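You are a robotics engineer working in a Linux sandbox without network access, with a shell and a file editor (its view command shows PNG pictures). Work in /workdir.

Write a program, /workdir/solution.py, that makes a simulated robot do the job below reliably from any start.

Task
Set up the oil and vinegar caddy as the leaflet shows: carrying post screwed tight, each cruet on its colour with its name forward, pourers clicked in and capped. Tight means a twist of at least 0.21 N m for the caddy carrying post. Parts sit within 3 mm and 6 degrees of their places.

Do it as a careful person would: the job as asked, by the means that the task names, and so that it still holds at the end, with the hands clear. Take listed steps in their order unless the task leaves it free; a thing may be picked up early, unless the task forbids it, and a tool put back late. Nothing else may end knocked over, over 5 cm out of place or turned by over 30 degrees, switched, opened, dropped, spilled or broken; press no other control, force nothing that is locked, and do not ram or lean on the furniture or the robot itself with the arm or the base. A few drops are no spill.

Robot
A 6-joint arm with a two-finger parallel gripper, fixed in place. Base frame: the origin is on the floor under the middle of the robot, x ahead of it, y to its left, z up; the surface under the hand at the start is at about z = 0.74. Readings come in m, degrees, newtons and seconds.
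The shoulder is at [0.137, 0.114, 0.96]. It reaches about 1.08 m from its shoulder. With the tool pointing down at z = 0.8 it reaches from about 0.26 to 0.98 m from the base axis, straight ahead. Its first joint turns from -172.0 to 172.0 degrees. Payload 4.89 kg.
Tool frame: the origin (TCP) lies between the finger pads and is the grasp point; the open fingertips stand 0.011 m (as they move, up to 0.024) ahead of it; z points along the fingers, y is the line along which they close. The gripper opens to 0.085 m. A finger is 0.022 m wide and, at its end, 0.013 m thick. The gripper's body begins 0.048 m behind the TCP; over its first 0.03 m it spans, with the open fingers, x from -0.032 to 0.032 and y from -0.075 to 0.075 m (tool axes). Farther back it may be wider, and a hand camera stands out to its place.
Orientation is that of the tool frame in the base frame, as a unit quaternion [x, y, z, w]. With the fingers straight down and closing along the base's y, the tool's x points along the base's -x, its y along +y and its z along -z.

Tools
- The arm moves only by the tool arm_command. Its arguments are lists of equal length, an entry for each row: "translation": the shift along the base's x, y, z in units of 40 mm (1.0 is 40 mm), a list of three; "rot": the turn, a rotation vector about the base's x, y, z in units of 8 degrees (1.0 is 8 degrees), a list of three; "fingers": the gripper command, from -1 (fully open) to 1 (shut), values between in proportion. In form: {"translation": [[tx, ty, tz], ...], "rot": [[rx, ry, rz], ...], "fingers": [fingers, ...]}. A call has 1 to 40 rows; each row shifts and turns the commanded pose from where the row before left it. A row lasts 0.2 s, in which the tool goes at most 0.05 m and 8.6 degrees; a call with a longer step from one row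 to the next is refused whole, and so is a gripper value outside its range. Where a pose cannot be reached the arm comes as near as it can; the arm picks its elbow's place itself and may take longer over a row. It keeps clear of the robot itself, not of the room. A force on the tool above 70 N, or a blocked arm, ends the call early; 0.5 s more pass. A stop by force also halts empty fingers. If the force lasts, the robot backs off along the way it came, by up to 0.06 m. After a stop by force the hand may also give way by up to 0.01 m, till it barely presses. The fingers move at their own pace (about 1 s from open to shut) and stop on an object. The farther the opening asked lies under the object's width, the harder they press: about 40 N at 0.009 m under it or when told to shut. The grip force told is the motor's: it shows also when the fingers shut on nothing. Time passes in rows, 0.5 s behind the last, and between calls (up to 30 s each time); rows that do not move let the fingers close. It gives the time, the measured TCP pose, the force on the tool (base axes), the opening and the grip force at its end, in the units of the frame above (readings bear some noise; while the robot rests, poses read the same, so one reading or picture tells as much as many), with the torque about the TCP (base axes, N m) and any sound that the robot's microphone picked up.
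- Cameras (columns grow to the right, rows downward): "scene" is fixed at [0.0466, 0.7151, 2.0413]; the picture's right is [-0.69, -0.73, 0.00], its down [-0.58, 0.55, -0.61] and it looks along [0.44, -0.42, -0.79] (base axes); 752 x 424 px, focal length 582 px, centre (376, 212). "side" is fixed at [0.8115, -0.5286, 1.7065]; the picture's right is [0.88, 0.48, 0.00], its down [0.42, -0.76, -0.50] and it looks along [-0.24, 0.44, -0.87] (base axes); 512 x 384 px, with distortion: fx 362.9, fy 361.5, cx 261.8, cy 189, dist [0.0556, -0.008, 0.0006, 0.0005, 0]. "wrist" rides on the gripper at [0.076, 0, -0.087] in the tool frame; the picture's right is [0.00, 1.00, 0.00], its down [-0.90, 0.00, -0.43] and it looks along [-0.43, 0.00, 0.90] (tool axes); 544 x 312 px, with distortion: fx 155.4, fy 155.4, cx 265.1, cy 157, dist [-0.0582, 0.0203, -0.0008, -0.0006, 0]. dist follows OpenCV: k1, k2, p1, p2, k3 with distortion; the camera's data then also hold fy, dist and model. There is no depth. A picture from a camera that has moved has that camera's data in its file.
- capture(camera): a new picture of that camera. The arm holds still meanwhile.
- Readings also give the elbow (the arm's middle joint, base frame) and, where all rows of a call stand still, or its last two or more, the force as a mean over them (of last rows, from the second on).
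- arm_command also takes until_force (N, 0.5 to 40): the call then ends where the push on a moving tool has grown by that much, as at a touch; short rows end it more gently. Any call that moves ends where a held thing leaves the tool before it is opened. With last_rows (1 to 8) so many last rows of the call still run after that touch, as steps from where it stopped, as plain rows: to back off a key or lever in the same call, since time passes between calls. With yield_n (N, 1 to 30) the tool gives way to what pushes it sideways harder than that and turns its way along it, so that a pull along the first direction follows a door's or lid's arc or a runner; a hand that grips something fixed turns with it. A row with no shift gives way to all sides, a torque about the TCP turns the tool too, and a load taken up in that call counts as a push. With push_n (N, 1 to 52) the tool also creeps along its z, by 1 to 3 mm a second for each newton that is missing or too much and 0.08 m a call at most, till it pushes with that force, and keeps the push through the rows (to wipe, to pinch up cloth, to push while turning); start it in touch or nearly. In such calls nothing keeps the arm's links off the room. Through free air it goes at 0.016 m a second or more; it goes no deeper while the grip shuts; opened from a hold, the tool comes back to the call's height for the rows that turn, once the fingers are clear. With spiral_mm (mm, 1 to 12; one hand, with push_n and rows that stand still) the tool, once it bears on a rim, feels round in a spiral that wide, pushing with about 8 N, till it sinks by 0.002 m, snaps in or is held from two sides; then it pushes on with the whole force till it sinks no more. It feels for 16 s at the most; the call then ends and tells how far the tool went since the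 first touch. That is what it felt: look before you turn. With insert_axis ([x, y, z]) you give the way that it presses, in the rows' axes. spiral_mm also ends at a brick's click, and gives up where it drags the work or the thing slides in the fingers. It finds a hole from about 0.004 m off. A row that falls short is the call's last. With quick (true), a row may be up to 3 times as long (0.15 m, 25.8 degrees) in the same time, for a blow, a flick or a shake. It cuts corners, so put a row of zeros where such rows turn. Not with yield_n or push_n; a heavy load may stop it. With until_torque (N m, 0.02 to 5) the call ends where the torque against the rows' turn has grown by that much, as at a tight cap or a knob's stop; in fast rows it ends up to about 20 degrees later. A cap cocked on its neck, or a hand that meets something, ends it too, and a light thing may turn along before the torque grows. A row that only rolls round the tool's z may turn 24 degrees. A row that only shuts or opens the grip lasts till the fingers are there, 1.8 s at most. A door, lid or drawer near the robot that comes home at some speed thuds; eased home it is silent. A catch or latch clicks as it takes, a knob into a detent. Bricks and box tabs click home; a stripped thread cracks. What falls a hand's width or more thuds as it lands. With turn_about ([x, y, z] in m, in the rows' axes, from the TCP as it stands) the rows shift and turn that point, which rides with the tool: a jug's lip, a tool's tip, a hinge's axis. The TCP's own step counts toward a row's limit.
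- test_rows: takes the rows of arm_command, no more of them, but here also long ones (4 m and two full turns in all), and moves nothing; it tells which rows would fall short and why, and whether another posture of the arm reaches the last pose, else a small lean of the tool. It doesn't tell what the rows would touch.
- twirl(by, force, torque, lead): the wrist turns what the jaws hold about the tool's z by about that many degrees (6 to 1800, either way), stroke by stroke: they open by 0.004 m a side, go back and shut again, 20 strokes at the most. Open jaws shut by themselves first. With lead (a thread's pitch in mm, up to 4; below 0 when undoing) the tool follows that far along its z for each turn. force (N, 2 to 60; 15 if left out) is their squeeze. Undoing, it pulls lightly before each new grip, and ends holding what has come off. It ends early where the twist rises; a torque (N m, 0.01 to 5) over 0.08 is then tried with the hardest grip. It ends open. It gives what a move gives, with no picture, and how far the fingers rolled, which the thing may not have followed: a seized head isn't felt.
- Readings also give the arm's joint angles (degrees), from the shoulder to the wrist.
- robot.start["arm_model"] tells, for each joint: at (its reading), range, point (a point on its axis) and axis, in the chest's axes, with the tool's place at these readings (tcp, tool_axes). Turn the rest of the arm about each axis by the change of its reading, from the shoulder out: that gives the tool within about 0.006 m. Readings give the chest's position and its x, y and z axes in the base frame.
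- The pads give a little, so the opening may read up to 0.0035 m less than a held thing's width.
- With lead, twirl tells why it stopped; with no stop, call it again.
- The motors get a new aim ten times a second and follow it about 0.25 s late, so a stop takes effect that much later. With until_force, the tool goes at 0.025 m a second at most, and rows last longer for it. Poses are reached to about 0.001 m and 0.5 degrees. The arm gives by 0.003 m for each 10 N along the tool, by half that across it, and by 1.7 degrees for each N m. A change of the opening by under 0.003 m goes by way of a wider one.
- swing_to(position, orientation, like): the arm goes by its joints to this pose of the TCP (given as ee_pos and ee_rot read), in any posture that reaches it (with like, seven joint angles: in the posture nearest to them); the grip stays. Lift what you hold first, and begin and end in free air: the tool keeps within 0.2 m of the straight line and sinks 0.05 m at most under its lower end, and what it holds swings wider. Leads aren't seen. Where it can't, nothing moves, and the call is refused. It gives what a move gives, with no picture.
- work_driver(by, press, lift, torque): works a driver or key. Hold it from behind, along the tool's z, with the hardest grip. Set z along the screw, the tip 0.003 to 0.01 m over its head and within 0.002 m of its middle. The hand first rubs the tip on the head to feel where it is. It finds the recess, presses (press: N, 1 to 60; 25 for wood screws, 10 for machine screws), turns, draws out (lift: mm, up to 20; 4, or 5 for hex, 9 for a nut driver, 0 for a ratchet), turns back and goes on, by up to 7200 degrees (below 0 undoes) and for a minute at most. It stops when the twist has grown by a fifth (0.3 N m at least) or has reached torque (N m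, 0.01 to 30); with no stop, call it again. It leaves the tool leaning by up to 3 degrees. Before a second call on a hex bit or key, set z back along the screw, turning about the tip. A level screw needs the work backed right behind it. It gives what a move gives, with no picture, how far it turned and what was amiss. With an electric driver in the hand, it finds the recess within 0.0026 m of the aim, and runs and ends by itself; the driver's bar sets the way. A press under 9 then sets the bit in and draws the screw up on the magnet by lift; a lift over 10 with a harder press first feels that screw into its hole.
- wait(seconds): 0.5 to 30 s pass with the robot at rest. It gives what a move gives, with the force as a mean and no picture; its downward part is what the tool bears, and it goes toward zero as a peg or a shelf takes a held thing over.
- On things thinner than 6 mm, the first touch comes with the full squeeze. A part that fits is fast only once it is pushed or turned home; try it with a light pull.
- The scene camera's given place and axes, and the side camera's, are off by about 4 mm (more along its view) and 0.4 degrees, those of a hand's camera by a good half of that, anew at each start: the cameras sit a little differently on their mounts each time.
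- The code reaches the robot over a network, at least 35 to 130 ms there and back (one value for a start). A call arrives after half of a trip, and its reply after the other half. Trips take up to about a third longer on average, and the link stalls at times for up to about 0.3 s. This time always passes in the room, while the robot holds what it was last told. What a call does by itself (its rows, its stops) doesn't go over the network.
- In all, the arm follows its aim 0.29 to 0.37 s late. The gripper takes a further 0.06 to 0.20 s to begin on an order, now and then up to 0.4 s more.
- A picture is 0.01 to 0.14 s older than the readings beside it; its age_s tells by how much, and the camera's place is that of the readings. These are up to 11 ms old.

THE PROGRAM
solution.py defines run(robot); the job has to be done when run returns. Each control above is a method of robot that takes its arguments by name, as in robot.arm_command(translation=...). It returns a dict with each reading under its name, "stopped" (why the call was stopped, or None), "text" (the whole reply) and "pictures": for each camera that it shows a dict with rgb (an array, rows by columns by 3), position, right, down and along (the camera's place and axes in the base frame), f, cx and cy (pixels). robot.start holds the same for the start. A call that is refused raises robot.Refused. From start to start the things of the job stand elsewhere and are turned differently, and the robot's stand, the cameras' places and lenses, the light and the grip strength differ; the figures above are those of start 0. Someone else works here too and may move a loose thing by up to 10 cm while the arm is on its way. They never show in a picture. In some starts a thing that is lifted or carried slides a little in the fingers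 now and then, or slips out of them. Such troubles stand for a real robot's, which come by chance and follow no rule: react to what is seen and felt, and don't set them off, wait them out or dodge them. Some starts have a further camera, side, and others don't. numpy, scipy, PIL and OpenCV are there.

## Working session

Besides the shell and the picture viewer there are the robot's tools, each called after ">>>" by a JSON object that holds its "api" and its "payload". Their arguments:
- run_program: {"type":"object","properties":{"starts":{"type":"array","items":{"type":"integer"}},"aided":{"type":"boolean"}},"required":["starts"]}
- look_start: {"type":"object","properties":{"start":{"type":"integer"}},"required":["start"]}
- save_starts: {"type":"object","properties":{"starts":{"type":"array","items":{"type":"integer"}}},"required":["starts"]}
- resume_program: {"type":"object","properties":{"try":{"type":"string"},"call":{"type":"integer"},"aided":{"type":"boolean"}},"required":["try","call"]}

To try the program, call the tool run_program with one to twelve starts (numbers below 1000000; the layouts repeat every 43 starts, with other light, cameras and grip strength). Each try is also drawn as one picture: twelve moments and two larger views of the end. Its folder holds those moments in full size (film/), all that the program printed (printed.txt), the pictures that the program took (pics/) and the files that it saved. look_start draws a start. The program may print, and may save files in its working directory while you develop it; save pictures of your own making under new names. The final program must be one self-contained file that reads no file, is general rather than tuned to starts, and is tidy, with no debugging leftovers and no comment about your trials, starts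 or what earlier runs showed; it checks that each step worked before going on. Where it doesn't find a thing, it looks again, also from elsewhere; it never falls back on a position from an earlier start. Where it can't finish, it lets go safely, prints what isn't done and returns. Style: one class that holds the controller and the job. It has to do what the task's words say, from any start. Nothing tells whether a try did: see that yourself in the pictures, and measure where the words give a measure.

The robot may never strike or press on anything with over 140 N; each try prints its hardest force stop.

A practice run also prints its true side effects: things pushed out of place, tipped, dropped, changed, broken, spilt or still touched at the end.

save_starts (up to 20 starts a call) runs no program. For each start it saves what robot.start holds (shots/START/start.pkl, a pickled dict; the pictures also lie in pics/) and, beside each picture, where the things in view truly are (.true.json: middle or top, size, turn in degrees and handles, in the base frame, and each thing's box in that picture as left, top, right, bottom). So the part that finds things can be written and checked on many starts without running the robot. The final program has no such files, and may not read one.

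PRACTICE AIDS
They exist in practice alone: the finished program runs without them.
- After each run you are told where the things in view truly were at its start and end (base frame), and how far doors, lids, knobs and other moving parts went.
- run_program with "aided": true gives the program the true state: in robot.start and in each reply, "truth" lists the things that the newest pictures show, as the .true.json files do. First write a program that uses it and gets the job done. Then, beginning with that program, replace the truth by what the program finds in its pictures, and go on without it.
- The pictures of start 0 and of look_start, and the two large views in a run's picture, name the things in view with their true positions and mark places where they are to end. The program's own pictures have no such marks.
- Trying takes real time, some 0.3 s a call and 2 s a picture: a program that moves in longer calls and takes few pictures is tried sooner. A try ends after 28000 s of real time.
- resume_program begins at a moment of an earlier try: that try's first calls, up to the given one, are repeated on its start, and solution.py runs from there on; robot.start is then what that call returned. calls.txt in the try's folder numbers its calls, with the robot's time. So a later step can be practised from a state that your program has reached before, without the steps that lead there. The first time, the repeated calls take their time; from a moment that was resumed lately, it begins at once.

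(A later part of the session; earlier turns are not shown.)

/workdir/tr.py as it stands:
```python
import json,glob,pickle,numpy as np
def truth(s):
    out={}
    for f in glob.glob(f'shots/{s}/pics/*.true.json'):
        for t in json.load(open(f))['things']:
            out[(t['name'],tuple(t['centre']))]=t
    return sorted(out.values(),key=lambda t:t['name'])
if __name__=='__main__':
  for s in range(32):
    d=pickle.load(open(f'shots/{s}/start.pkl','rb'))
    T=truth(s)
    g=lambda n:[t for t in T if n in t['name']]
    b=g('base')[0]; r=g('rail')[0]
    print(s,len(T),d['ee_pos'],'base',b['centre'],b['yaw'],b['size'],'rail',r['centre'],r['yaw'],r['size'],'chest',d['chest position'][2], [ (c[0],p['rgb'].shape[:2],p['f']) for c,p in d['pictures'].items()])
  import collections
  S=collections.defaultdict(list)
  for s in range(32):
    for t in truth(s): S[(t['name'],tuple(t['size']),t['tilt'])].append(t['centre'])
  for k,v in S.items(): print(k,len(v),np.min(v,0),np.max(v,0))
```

View /workdir/v/a.png

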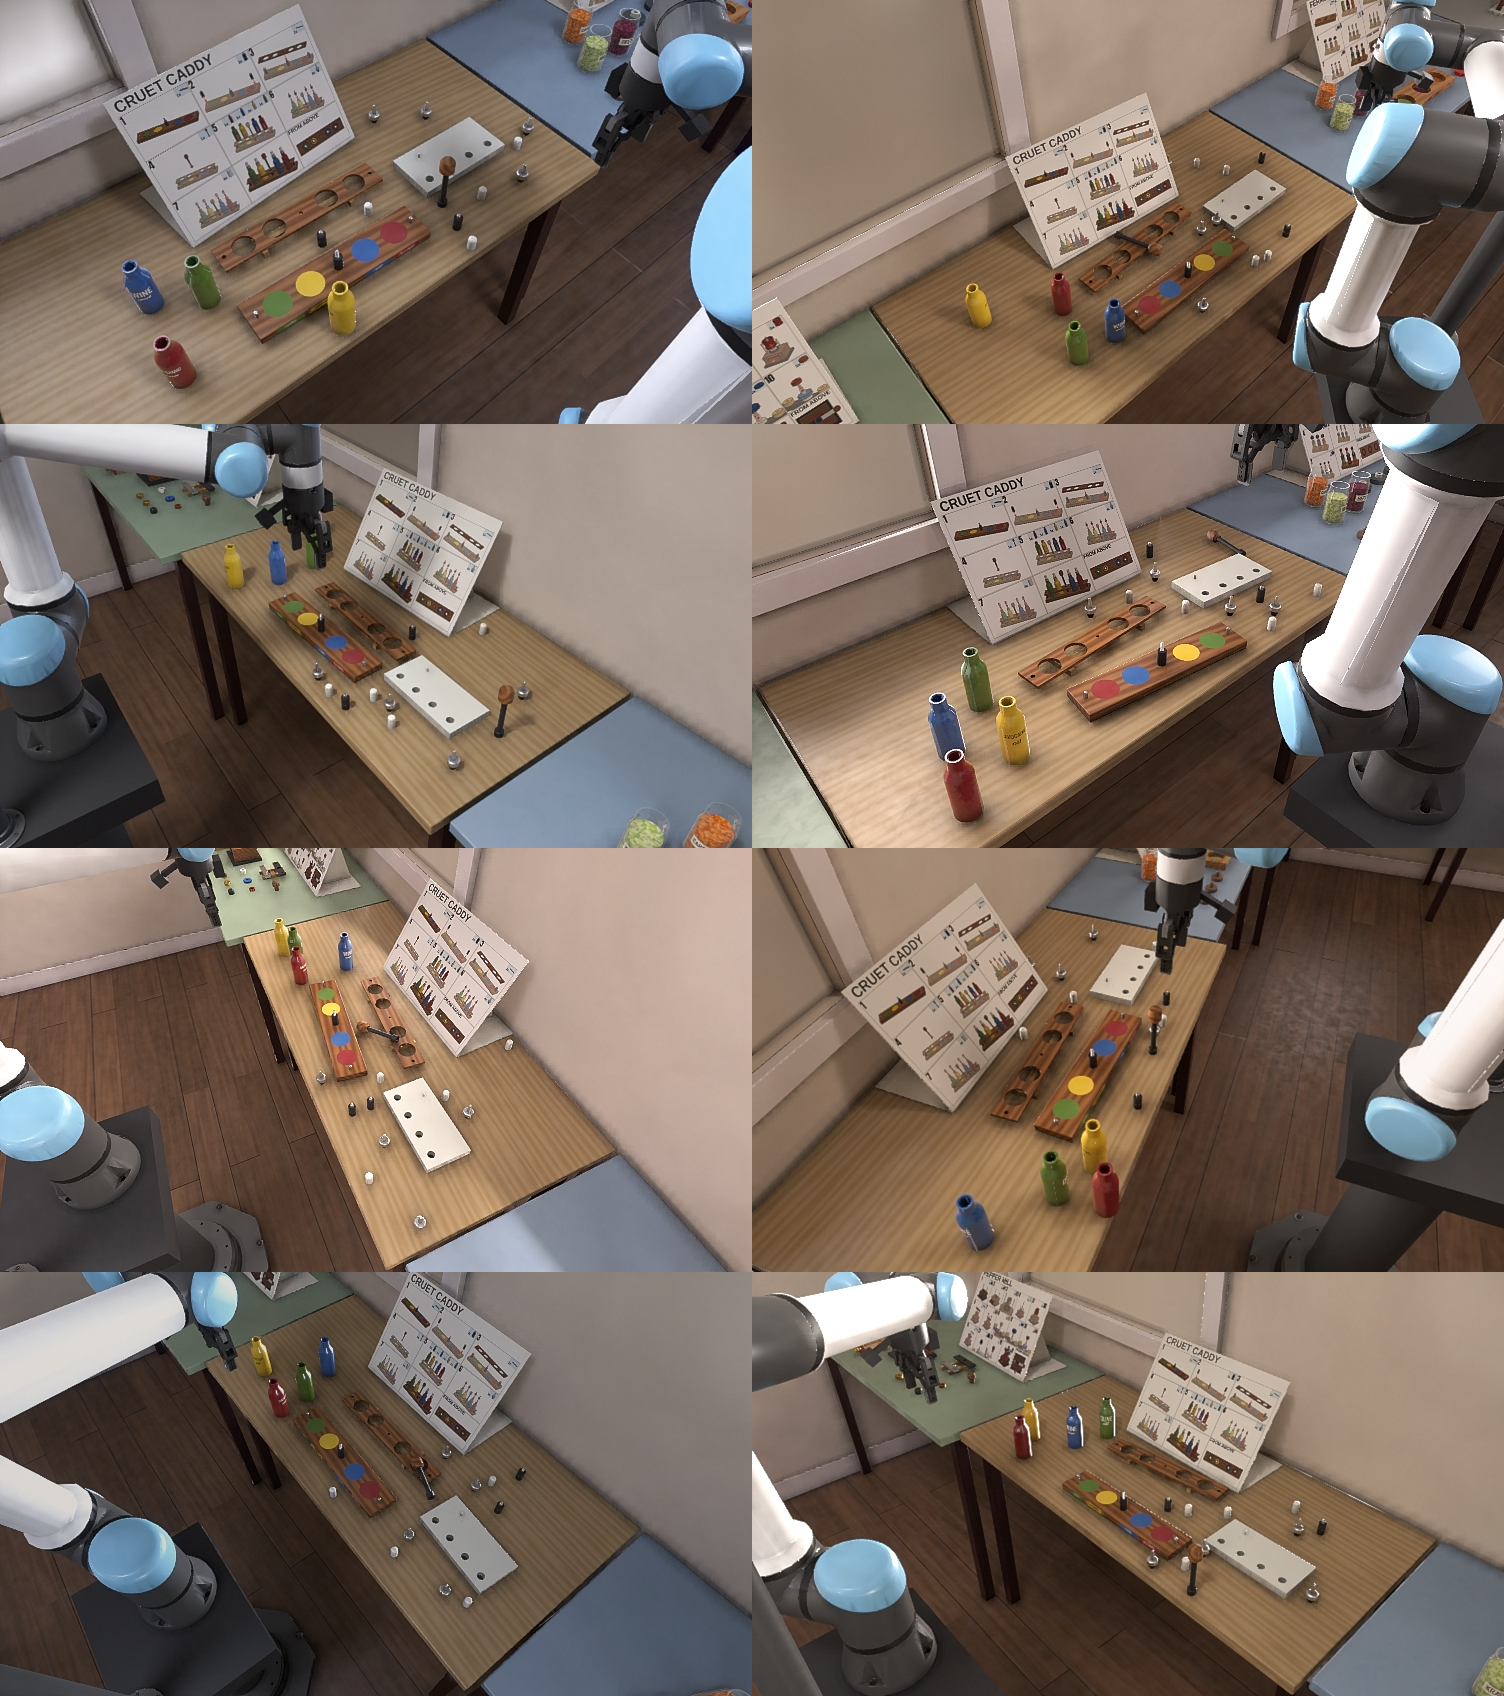

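```bash
cd /workdir; cat > t2.py <<'E'
from tr import *
import cv2
tiles=[]
for s in range(32):
    for t in truth(s):
        if t['tilt']>5 or ('pourer' in t['name'] and abs(t['centre'][2]-.764)>.001):
            print(s,{k:v for k,v in t.items() if k!='box'})
            row=[]
            for cam in('scene','side'):
                for u in json.load(open(f'shots/{s}/pics/000_{cam}.true.json'))['things']:
                    if u['centre']==t['centre']:
                        b=u['box']; cx,cy=(b[0]+b[2])//2,(b[1]+b[3])//2
                        im=cv2.copyMakeBorder(cv2.imread(f'shots/{s}/pics/000_{cam}.png'),50,50,50,50,0)
                        c=cv2.resize(im[cy+5:cy+95,cx+5:cx+95],(270,270),interpolation=cv2.INTER_CUBIC)
                        cv2.putText(c,str(s),(5,20),0,.7,(0,255,255),2); row.append(c)
            while len(row)<2: row.append(np.zeros((270,270,3),np.uint8))
            tiles.append(np.hstack(row))
while len(tiles)%3: tiles.append(tiles[0]*0)
cv2.imwrite('v/a.png',np.vstack([np.hstack(tiles[i:i+3]) for i in range(0,len(tiles),3)]))
E
python3 t2.py
```

```text
2 {'name': 'caddy carrying post', 'centre': [0.556, -0.433, 0.767], 'size': [0.03, 0.03, 0.129], 'yaw': 66.0, 'tilt': 90, 'foot_top_z': [0.746, 0.788]}
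4 {'name': 'caddy carrying post', 'centre': [0.749, -0.438, 0.753], 'size': [0.03, 0.03, 0.129], 'yaw': -95.0, 'tilt': 87, 'foot_top_z': [0.729, 0.778]}
5 {'name': 'caddy carrying post', 'centre': [0.746, 0.144, 0.763], 'size': [0.03, 0.03, 0.129], 'yaw': -157.0, 'tilt': 98, 'foot_top_z': [0.733, 0.794]}
7 {'name': 'caddy carrying post', 'centre': [0.66, -0.076, 0.768], 'size': [0.03, 0.03, 0.129], 'yaw': 156.0, 'tilt': 95, 'foot_top_z': [0.745, 0.792]}
9 {'name': 'caddy carrying post', 'centre': [0.82, 0.14, 0.772], 'size': [0.03, 0.03, 0.129], 'yaw': 92.0, 'tilt': 83, 'foot_top_z': [0.747, 0.798]}
16 {'name': 'steel pourer', 'centre': [0.725, -0.166, 0.752], 'size': [0.024, 0.024, 0.048], 'yaw': 89.0, 'tilt': 90, 'foot_top_z': [0.735, 0.768]}
18 {'name': 'caddy carrying post', 'centre': [0.622, -0.087, 0.753], 'size': [0.03, 0.03, 0.129], 'yaw': -83.0, 'tilt': 87, 'foot_top_z': [0.729, 0.777]}
19 {'name': 'caddy carrying post', 'centre': [0.75, -0.069, 0.765], 'size': [0.03, 0.03, 0.129], 'yaw': 45.0, 'tilt': 102, 'foot_top_z': [0.733, 0.798]}
23 {'name': 'caddy carrying post', 'centre': [0.734, 0.011, 0.767], 'size': [0.03, 0.03, 0.129], 'yaw': -87.0, 'tilt': 90, 'foot_top_z': [0.746, 0.788]}
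23 {'name': 'steel pourer', 'centre': [0.605, -0.278, 0.755], 'size': [0.024, 0.024, 0.048], 'yaw': -156.0, 'tilt': 69, 'foot_top_z': [0.733, 0.776]}
25 {'name': 'steel pourer', 'centre': [0.64, -0.142, 0.768], 'size': [0.024, 0.024, 0.048], 'yaw': -75.0, 'tilt': 0, 'foot_top_z': [0.744, 0.792]}
26 {'name': 'caddy carrying post', 'centre': [0.619, 0.087, 0.772], 'size': [0.03, 0.03, 0.129], 'yaw': -91.0, 'tilt': 83, 'foot_top_z': [0.747, 0.797]}
29 {'name': 'caddy carrying post', 'centre': [0.653, 0.091, 0.753], 'size': [0.03, 0.03, 0.129], 'yaw': -177.0, 'tilt': 87, 'foot_top_z': [0.729, 0.777]}
29 {'name': 'steel pourer', 'centre': [0.613, -0.281, 0.752], 'size': [0.024, 0.024, 0.048], 'yaw': 81.0, 'tilt': 90, 'foot_top_z': [0.736, 0.768]}
30 {'name': 'steel pourer', 'centre': [0.895, -0.205, 0.752], 'size': [0.024, 0.024, 0.048], 'yaw': -78.0, 'tilt': 90, 'foot_top_z': [0.735, 0.768]}
```

View /workdir/v/a.png

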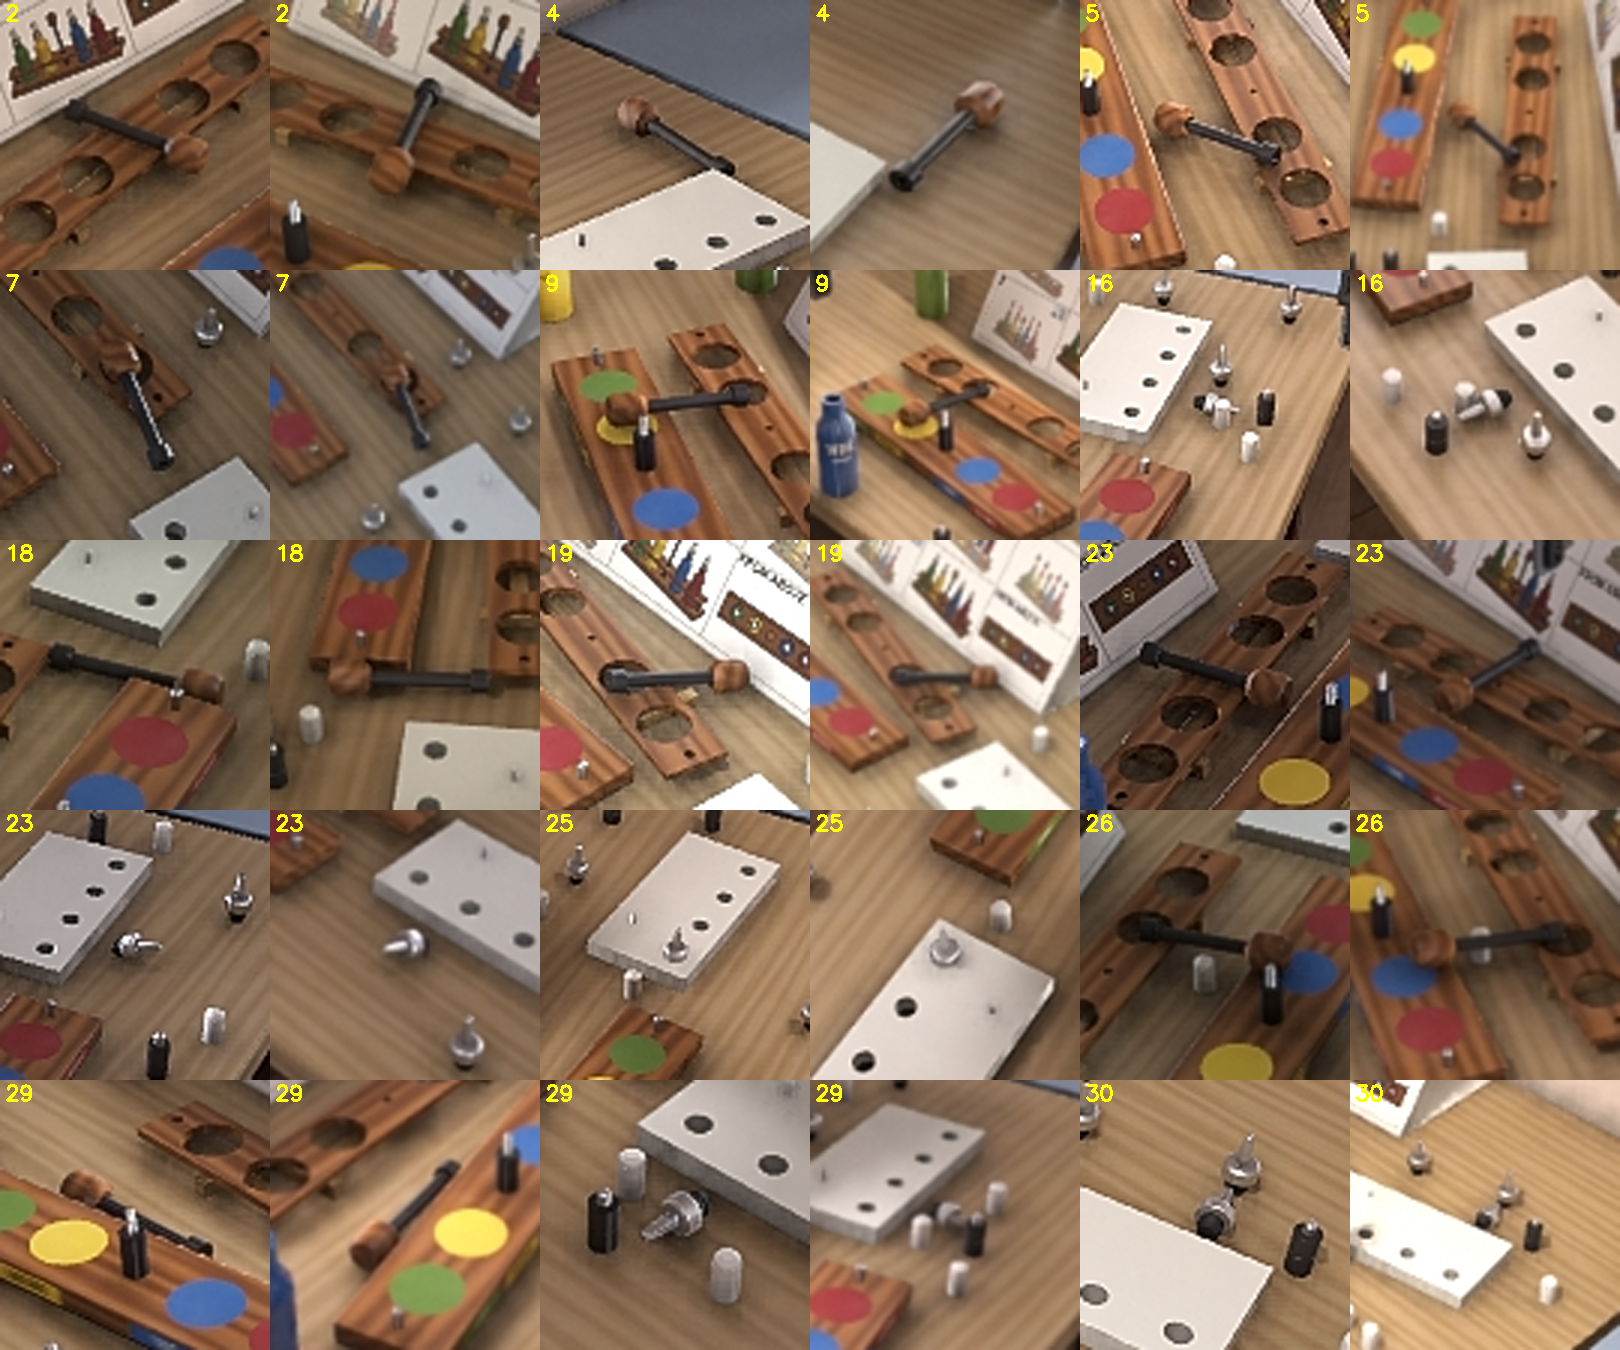

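```bash
cd /workdir; cat > geo.py <<'E'
import numpy as np,cv2,json
def load(f):
    d=json.load(open(f[:-4]+'.json')); d['rgb']=cv2.imread(f)[...,::-1].copy(); return d
def ray(c,uv):
    K=np.array([[c['f'],0,c['cx']],[0,c.get('fy',c['f']),c['cy']],[0,0,1.]])
    n=cv2.undistortPointsIter(np.array(uv,float).reshape(-1,1,2),K,np.array(c.get('dist',[0]*5),float),None,None,(3,50,1e-9)).reshape(-1,2)
    d=np.c_[n,np.ones(len(n))]@np.array([c['right'],c['down'],c['along']])
    return d/np.linalg.norm(d,axis=1,keepdims=True)
def onz(c,uv,z):
    d=ray(c,uv);p=np.array(c['position']);return p+d*((z-p[2])/d[:,2])[:,None]
def tri(obs):
    A=np.zeros((3,3));b=np.zeros(3)
    for c,uv in obs:
        d=ray(c,uv)[0];M=np.eye(3)-np.outer(d,d);A+=M;b+=M@np.array(c['position'])
    return np.linalg.solve(A,b)
E
python3 -c "
from geo import *
a=load('shots/0/pics/000_scene.png');b=load('shots/0/pics/000_side.png')
for u,v in [((276,262.5),(400.5,136)),((392,181),(350,241)),((225.7,166),(493,97)),((355.5,88),(445.5,230.5))]: print(tri([(a,u),(b,v)]))
print(onz(b,[(190+358/4,40+683/4),(190+495/4,40+748/4),(190+350/4,40+1022/4),(190+203/4,40+943/4)],.755))
"
cat > solution.py <<'E'
import numpy as np, os, time
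from scipy.spatial.transform import Rotation as Rot
def run(robot):
    print(os.getcwd(), os.listdir('.'), os.path.exists('/workdir/geo.py'))
    st={'r':robot.start}
    def pose(): return np.array(st['r']['ee_pos']),Rot.from_quat(st['r']['ee_rot'])
    def move(p,R,f=-1):
        p0,R0=pose(); d=np.array(p)-p0; w=(R*R0.inv()).as_rotvec(degrees=True)
        n=int(max(np.linalg.norm(d)/.035,np.linalg.norm(w)/7,1))+1
        t0=time.time()
        r=robot.arm_command(translation=[list(d/n/.04)]*n+[[0,0,0]],rot=[list(w/n/8)]*n+[[0,0,0]],fingers=[f]*(n+1))
        st['r']=r; p1,R1=pose()
        print('move',np.round(p,3),'err',np.round((p1-p)*1000,1),np.round((R1*R.inv()).as_rotvec(degrees=True),2),r['stopped'],list(r['pictures']),r['time'],round(time.time()-t0,2))
        return r
    D=Rot.from_quat([0,1,0,0])
    def ori(yaw,pitch): return Rot.from_euler('z',yaw,degrees=True)*Rot.from_euler('y',-pitch,degrees=True)*D
    r=move([.6,.16,1.05],D); print(r['text']); print(r.keys())
    for p,R in [([.80,.27,.95],ori(0,25)),([.80,.16,.95],ori(0,25)),([.80,.06,.95],ori(0,25)),([.80,.06,.86],ori(0,25)),([.80,.16,.86],ori(0,25)),([.79,.24,.89],ori(0,25)),([.7,.16,.95],D),([.56,.12,.9],D),([.56,-.1,.85],D),([.69,-.2,.92],D),([.58,-.34,.83],D)]:
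        move(p,R)
        r=robot.capture(camera='wrist')
    print(r['text'],r.keys())
E
```

```text
[0.83815739 0.34333103 0.74688941]
[ 0.83329913 -0.0778733   0.740262  ]
[0.9893597  0.33590429 1.00164803]
[ 0.98690077 -0.08259431  0.99700104]
[[ 0.62848831 -0.08940395  0.755     ]
 [ 0.73760654 -0.08821599  0.755     ]
 [ 0.73625436 -0.30841544  0.755     ]
 [ 0.6272277  -0.30984922  0.755     ]]
```

>>> {"api": "run_program", "payload": {"starts": [0]}}

```text
start 0: the program ran to its end; ended at 24 s after 23 calls; force stops 0; side effects: none; picture: runs/003_start0/film.png
truly, at the start (base frame, m): cruet caddy base middle [0.544, 0.123, 0.776], turned 89.0 degrees; black caddy pillar middle [0.587, -0.096, 0.76], turned -129.0 degrees; black caddy pillar middle [0.818, -0.177, 0.76], turned -151.0 degrees; caddy guard rail middle [0.734, 0.207, 0.757], turned -91.0 degrees; green cruet middle [0.728, 0.55, 0.801], turned -105.0 degrees; white dust cap middle [0.529, -0.128, 0.754], turned -2.0 degrees; yellow cruet middle [0.545, 0.456, 0.801], turned 4.0 degrees; white dust cap middle [0.91, -0.321, 0.754], turned -85.0 degrees; blue cruet middle [0.647, 0.506, 0.801], turned 22.0 degrees; white dust cap middle [0.511, -0.248, 0.754], turned -173.0 degrees; red cruet middle [0.658, 0.349, 0.801], turned -5.0 degrees; white dust cap middle [0.689, -0.021, 0.754], turned 61.0 degrees; caddy carrying post middle [0.774, -0.234, 0.804], turned 161.0 degrees; steel pourer middle [0.569, -0.347, 0.764], turned -150.0 degrees; steel pourer middle [0.882, -0.232, 0.764], turned 109.0 degrees; steel pourer middle [0.65, -0.341, 0.764], turned -171.0 degrees
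truly, at the end (base frame, m): cruet caddy base middle [0.544, 0.123, 0.776], turned 89.0 degrees; black caddy pillar middle [0.587, -0.096, 0.76], turned -129.0 degrees; black caddy pillar middle [0.818, -0.177, 0.76], turned -151.0 degrees; caddy guard rail middle [0.734, 0.207, 0.757], turned -91.0 degrees; green cruet middle [0.728, 0.55, 0.801], turned -105.0 degrees; white dust cap middle [0.529, -0.128, 0.754], turned -2.0 degrees; yellow cruet middle [0.545, 0.456, 0.801], turned 4.0 degrees; white dust cap middle [0.91, -0.321, 0.754], turned -85.0 degrees; blue cruet middle [0.647, 0.506, 0.801], turned 22.0 degrees; white dust cap middle [0.511, -0.248, 0.754], turned -173.0 degrees; red cruet middle [0.658, 0.349, 0.801], turned -5.0 degrees; white dust cap middle [0.689, -0.021, 0.754], turned 61.0 degrees; caddy carrying post middle [0.774, -0.234, 0.804], turned 161.0 degrees; steel pourer middle [0.569, -0.347, 0.764], turned -150.0 degrees; steel pourer middle [0.882, -0.232, 0.764], turned 109.0 degrees; steel pourer middle [0.65, -0.341, 0.764], turned -171.0 degrees
/workdir/runs/003_start0 ['.link', 'solution.py', 'printed.txt', 'pics'] True
move [0.6  0.16 1.05] err [-1.5  1.  -1.3] [0. 0. 0.] None [] 3.1 1.02
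time: 3.1
ee_pos: [0.5985, 0.161, 1.0487]
ee_rot: [0.0, 1.0, 0.0, 0.0]
force: [1.1, 0.3, -0.4]
wrist_torque: [0.03, 0.02, 0.01]
gripper_width: 0.085
finger_force: 0.0
joint angles: [2.9, 8.7, 0.0, 94.4, 103.1, 90.0, 2.8]
elbow: [0.1247, 0.01, 1.3826]
joints allow a turn about the tool's z of: [170.0, -170.0]
chest position: [-0.0001, -0.0, 0.9601]
chest axes: [[1.0, 0.0001, 0.0], [-0.0001, 1.0, 0.0], [0.0, 0.0, 1.0]]
dict_keys(['stopped', 'text', 'time', 'ee_pos', 'ee_rot', 'force', 'wrist_torque', 'gripper_width', 'finger_force', 'joint angles', 'elbow', "joints allow a turn about the tool's z of", 'chest position', 'chest axes', 'pictures'])
move [0.8  0.27 0.95] err [-0.4  0.9 -2.1] [-0.31  0.04 -0.19] None [] 5.6 0.83
move [0.8  0.16 0.95] err [ 2.4 -2.8  1. ] [ 0.4  -0.07  0.32] None [] 7.3 0.64
move [0.8  0.06 0.95] err [-1.4  0.3  5. ] [ 0.16  0.18 -0.2 ] None [] 8.8 0.59
move [0.8  0.06 0.86] err [ 0.2 -2.  -2.1] [-0.41  0.04  0.26] None [] 10.4 0.55
move [0.8  0.16 0.86] err [ 0.3  0.6 -2.6] [ 0.05 -0.29 -0.22] None [] 11.9 0.61
move [0.79 0.24 0.89] err [0.2 2.1 1.3] [ 0.16  0.29 -0.2 ] None [] 13.4 0.68
move [0.7  0.16 0.95] err [-0.5  2.5  0.5] [ 0.23 -0.34  0.11] None [] 15.2 0.74
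move [0.56 0.12 0.9 ] err [-0.3 -4.2  0.7] [-0.23  0.    0.23] None [] 17.1 0.7
move [ 0.56 -0.1   0.85] err [-1.2  1.6 -0.1] [-0.23  0.11  0.23] None [] 19.4 0.81
move [ 0.69 -0.2   0.92] err [1.  2.  0.2] [ 0.23  0.   -0.34] None [] 21.5 0.71
move [ 0.58 -0.34  0.83] err [-0.3 -0.4  2.1] [-0.23  0.    0.23] None [] 23.7 0.74
taken dict_keys(['stopped', 'text', 'taken', 'pictures'])
```

```bash
cd /workdir; ls runs/003_start0 runs/003_start0/pics; cat runs/003_start0/calls.txt | head -8; cat > mont.py <<'E'
import sys,cv2,numpy as np
def mont(ims,cols,s=1,out='v/a.png',labels=None):
    ims=[cv2.resize(i,None,fx=s,fy=s,interpolation=cv2.INTER_CUBIC if s>1 else cv2.INTER_AREA) for i in ims]
    h=max(i.shape[0] for i in ims);w=max(i.shape[1] for i in ims)
    ims=[cv2.copyMakeBorder(i,0,h-i.shape[0],0,w-i.shape[1],0) for i in ims]
    if labels:
        for i,l in zip(ims,labels): cv2.putText(i,str(l),(3,14),0,.5,(0,255,255),1)
    while len(ims)%cols: ims.append(ims[0]*0)
    cv2.imwrite(out,np.vstack([np.hstack(ims[i:i+cols]) for i in range(0,len(ims),cols)]))
if __name__=='__main__':
    cols=int(sys.argv[1]);s=float(sys.argv[2]);box=sys.argv[3]
    ims=[cv2.imread(f) for f in sys.argv[4:]]
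    if box!='-':
        x0,y0,x1,y1=map(int,box.split(','));ims=[i[y0:y1,x0:x1] for i in ims]
    mont(ims,cols,s,labels=[f.split('/')[-1][:-4] for f in sys.argv[4:]])
E
python3 mont.py 2 2.2 90,0,440,230 $(ls runs/003_start0/pics/*wrist.png | sed -n 2,7p)
```

```text
runs/003_start0:
calls.txt
film
film.png
pics
printed.txt
solution.py

runs/003_start0/pics:
000_scene.json
000_scene.png
000_side.json
000_side.png
000_wrist.json
000_wrist.png
004_wrist.json
004_wrist.png
006_wrist.json
006_wrist.png
008_wrist.json
008_wrist.png
010_wrist.json
010_wrist.png
013_wrist.json
013_wrist.png
015_wrist.json
015_wrist.png
017_wrist.json
017_wrist.png
020_wrist.json
020_wrist.png
022_wrist.json
022_wrist.png
024_wrist.json
024_wrist.png
027_wrist.json
027_wrist.png
1 3.1 s arm_command
2 5.6 s arm_command
3 5.6 s capture
4 7.3 s arm_command
5 7.3 s capture
6 8.8 s arm_command
7 8.9 s capture
8 10.4 s arm_command
```

View /workdir/v/a.png

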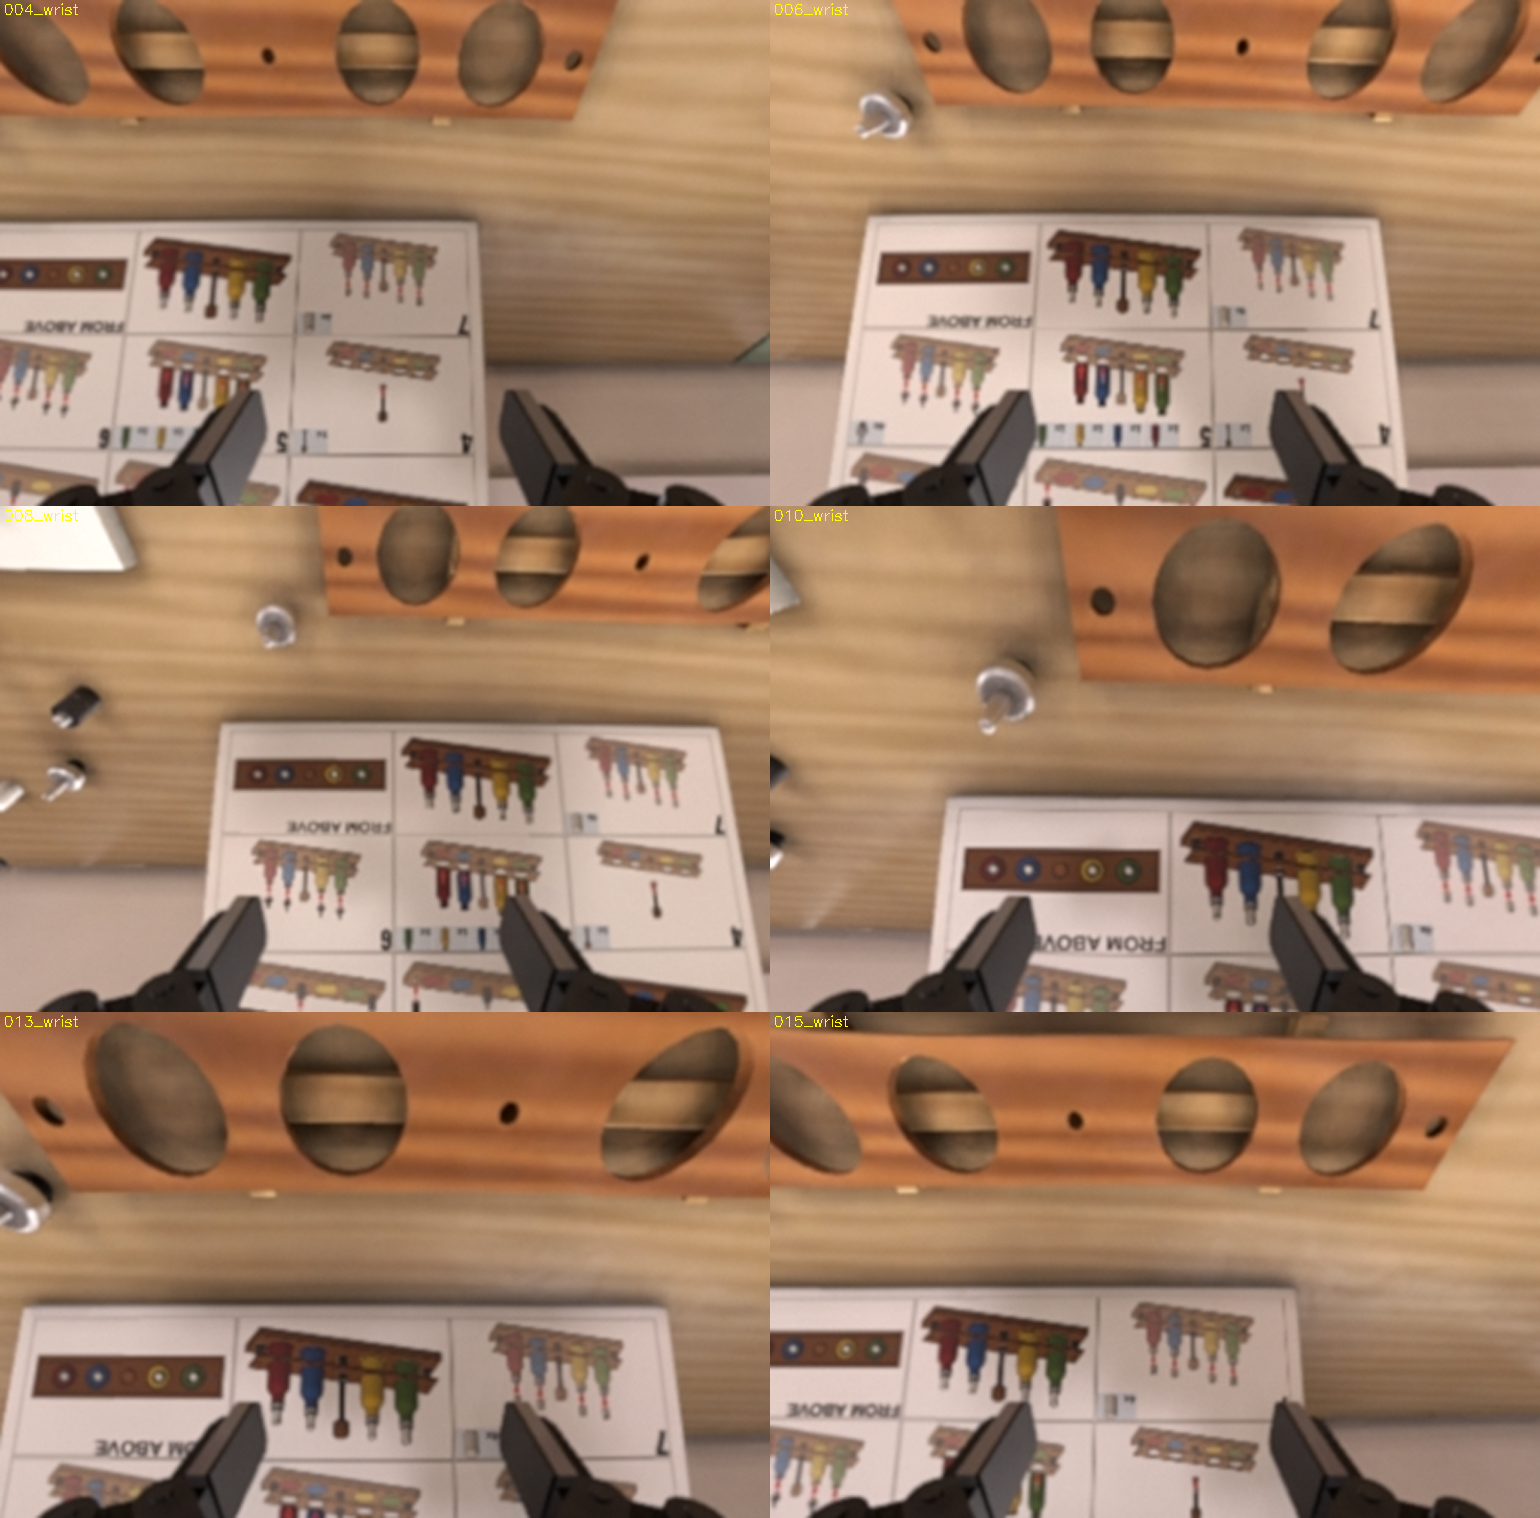

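```bash
cd /workdir; python3 mont.py 2 1.6 - $(ls runs/003_start0/pics/*wrist.png | sed -n 8,12p)
```

```text
(no output)
```

View /workdir/v/a.png

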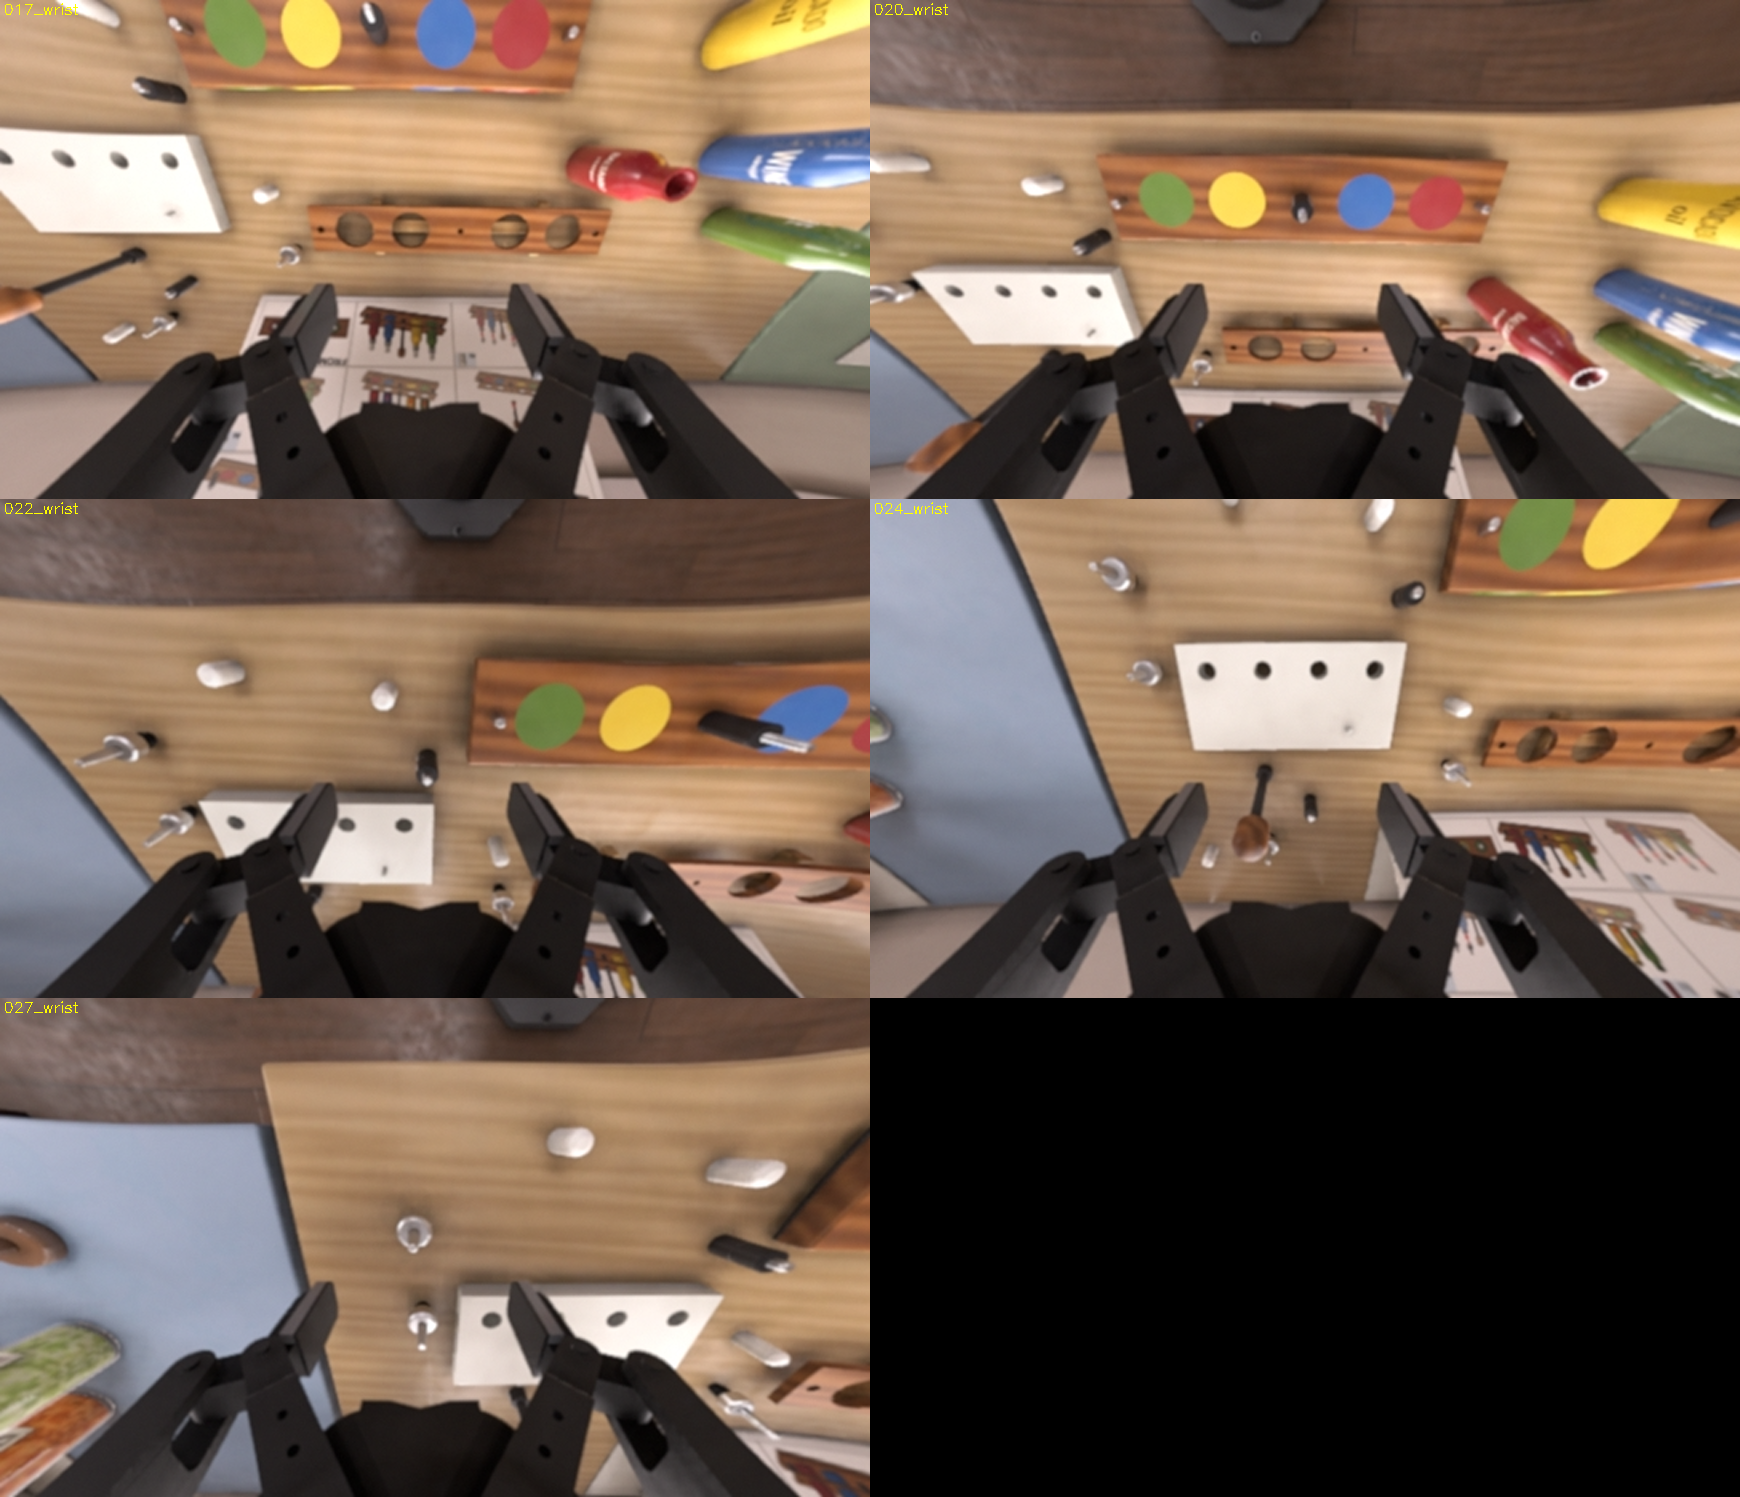

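>>> {"api": "look_start", "payload": {"start": 4}}

```text
time: 0.0
ee_pos: [0.4666, -0.1377, 1.1088]
ee_rot: [0.0, 1.0, 0.0, 0.0]
force: [-0.2, 0.2, 0.1]
wrist_torque: [0.04, 0.0, -0.02]
gripper_width: 0.085
finger_force: 0.0
joint angles: [-36.9, -11.3, 0.0, 105.1, 93.8, 90.0, -37.0]
elbow: [-0.0005, 0.0618, 1.3779]
chest position: [-0.0002, 0.0002, 0.96]
chest axes: [[1.0, 0.0004, 0.0], [-0.0004, 1.0, 0.0], [0.0, 0.0, 1.0]]
pictures: runs/004_start4/pics/000_scene.png, runs/004_start4/pics/000_wrist.png, runs/004_start4/pics/000_side.png
```

View /workdir/runs/004_start4/pics/000_scene.png

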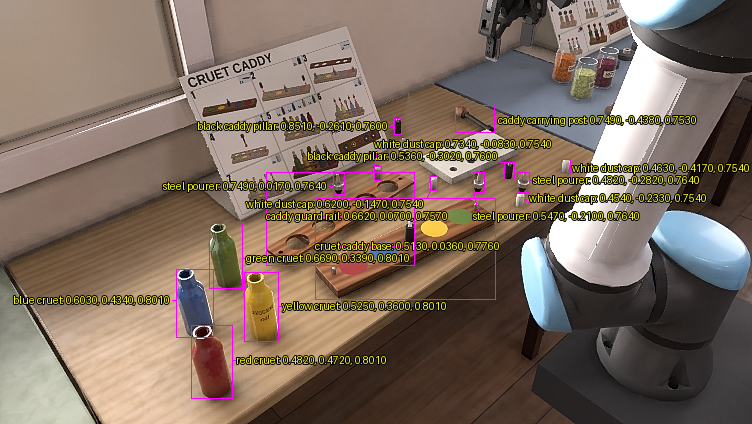

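```bash
cd /workdir; python3 -c "
import cv2,numpy as np
from mont import mont
mont([cv2.imread(f'shots/{s}/pics/000_wrist.png')[:230] for s in range(1,19)],3,1,labels=range(1,19))"
```

```text
(no output)
```

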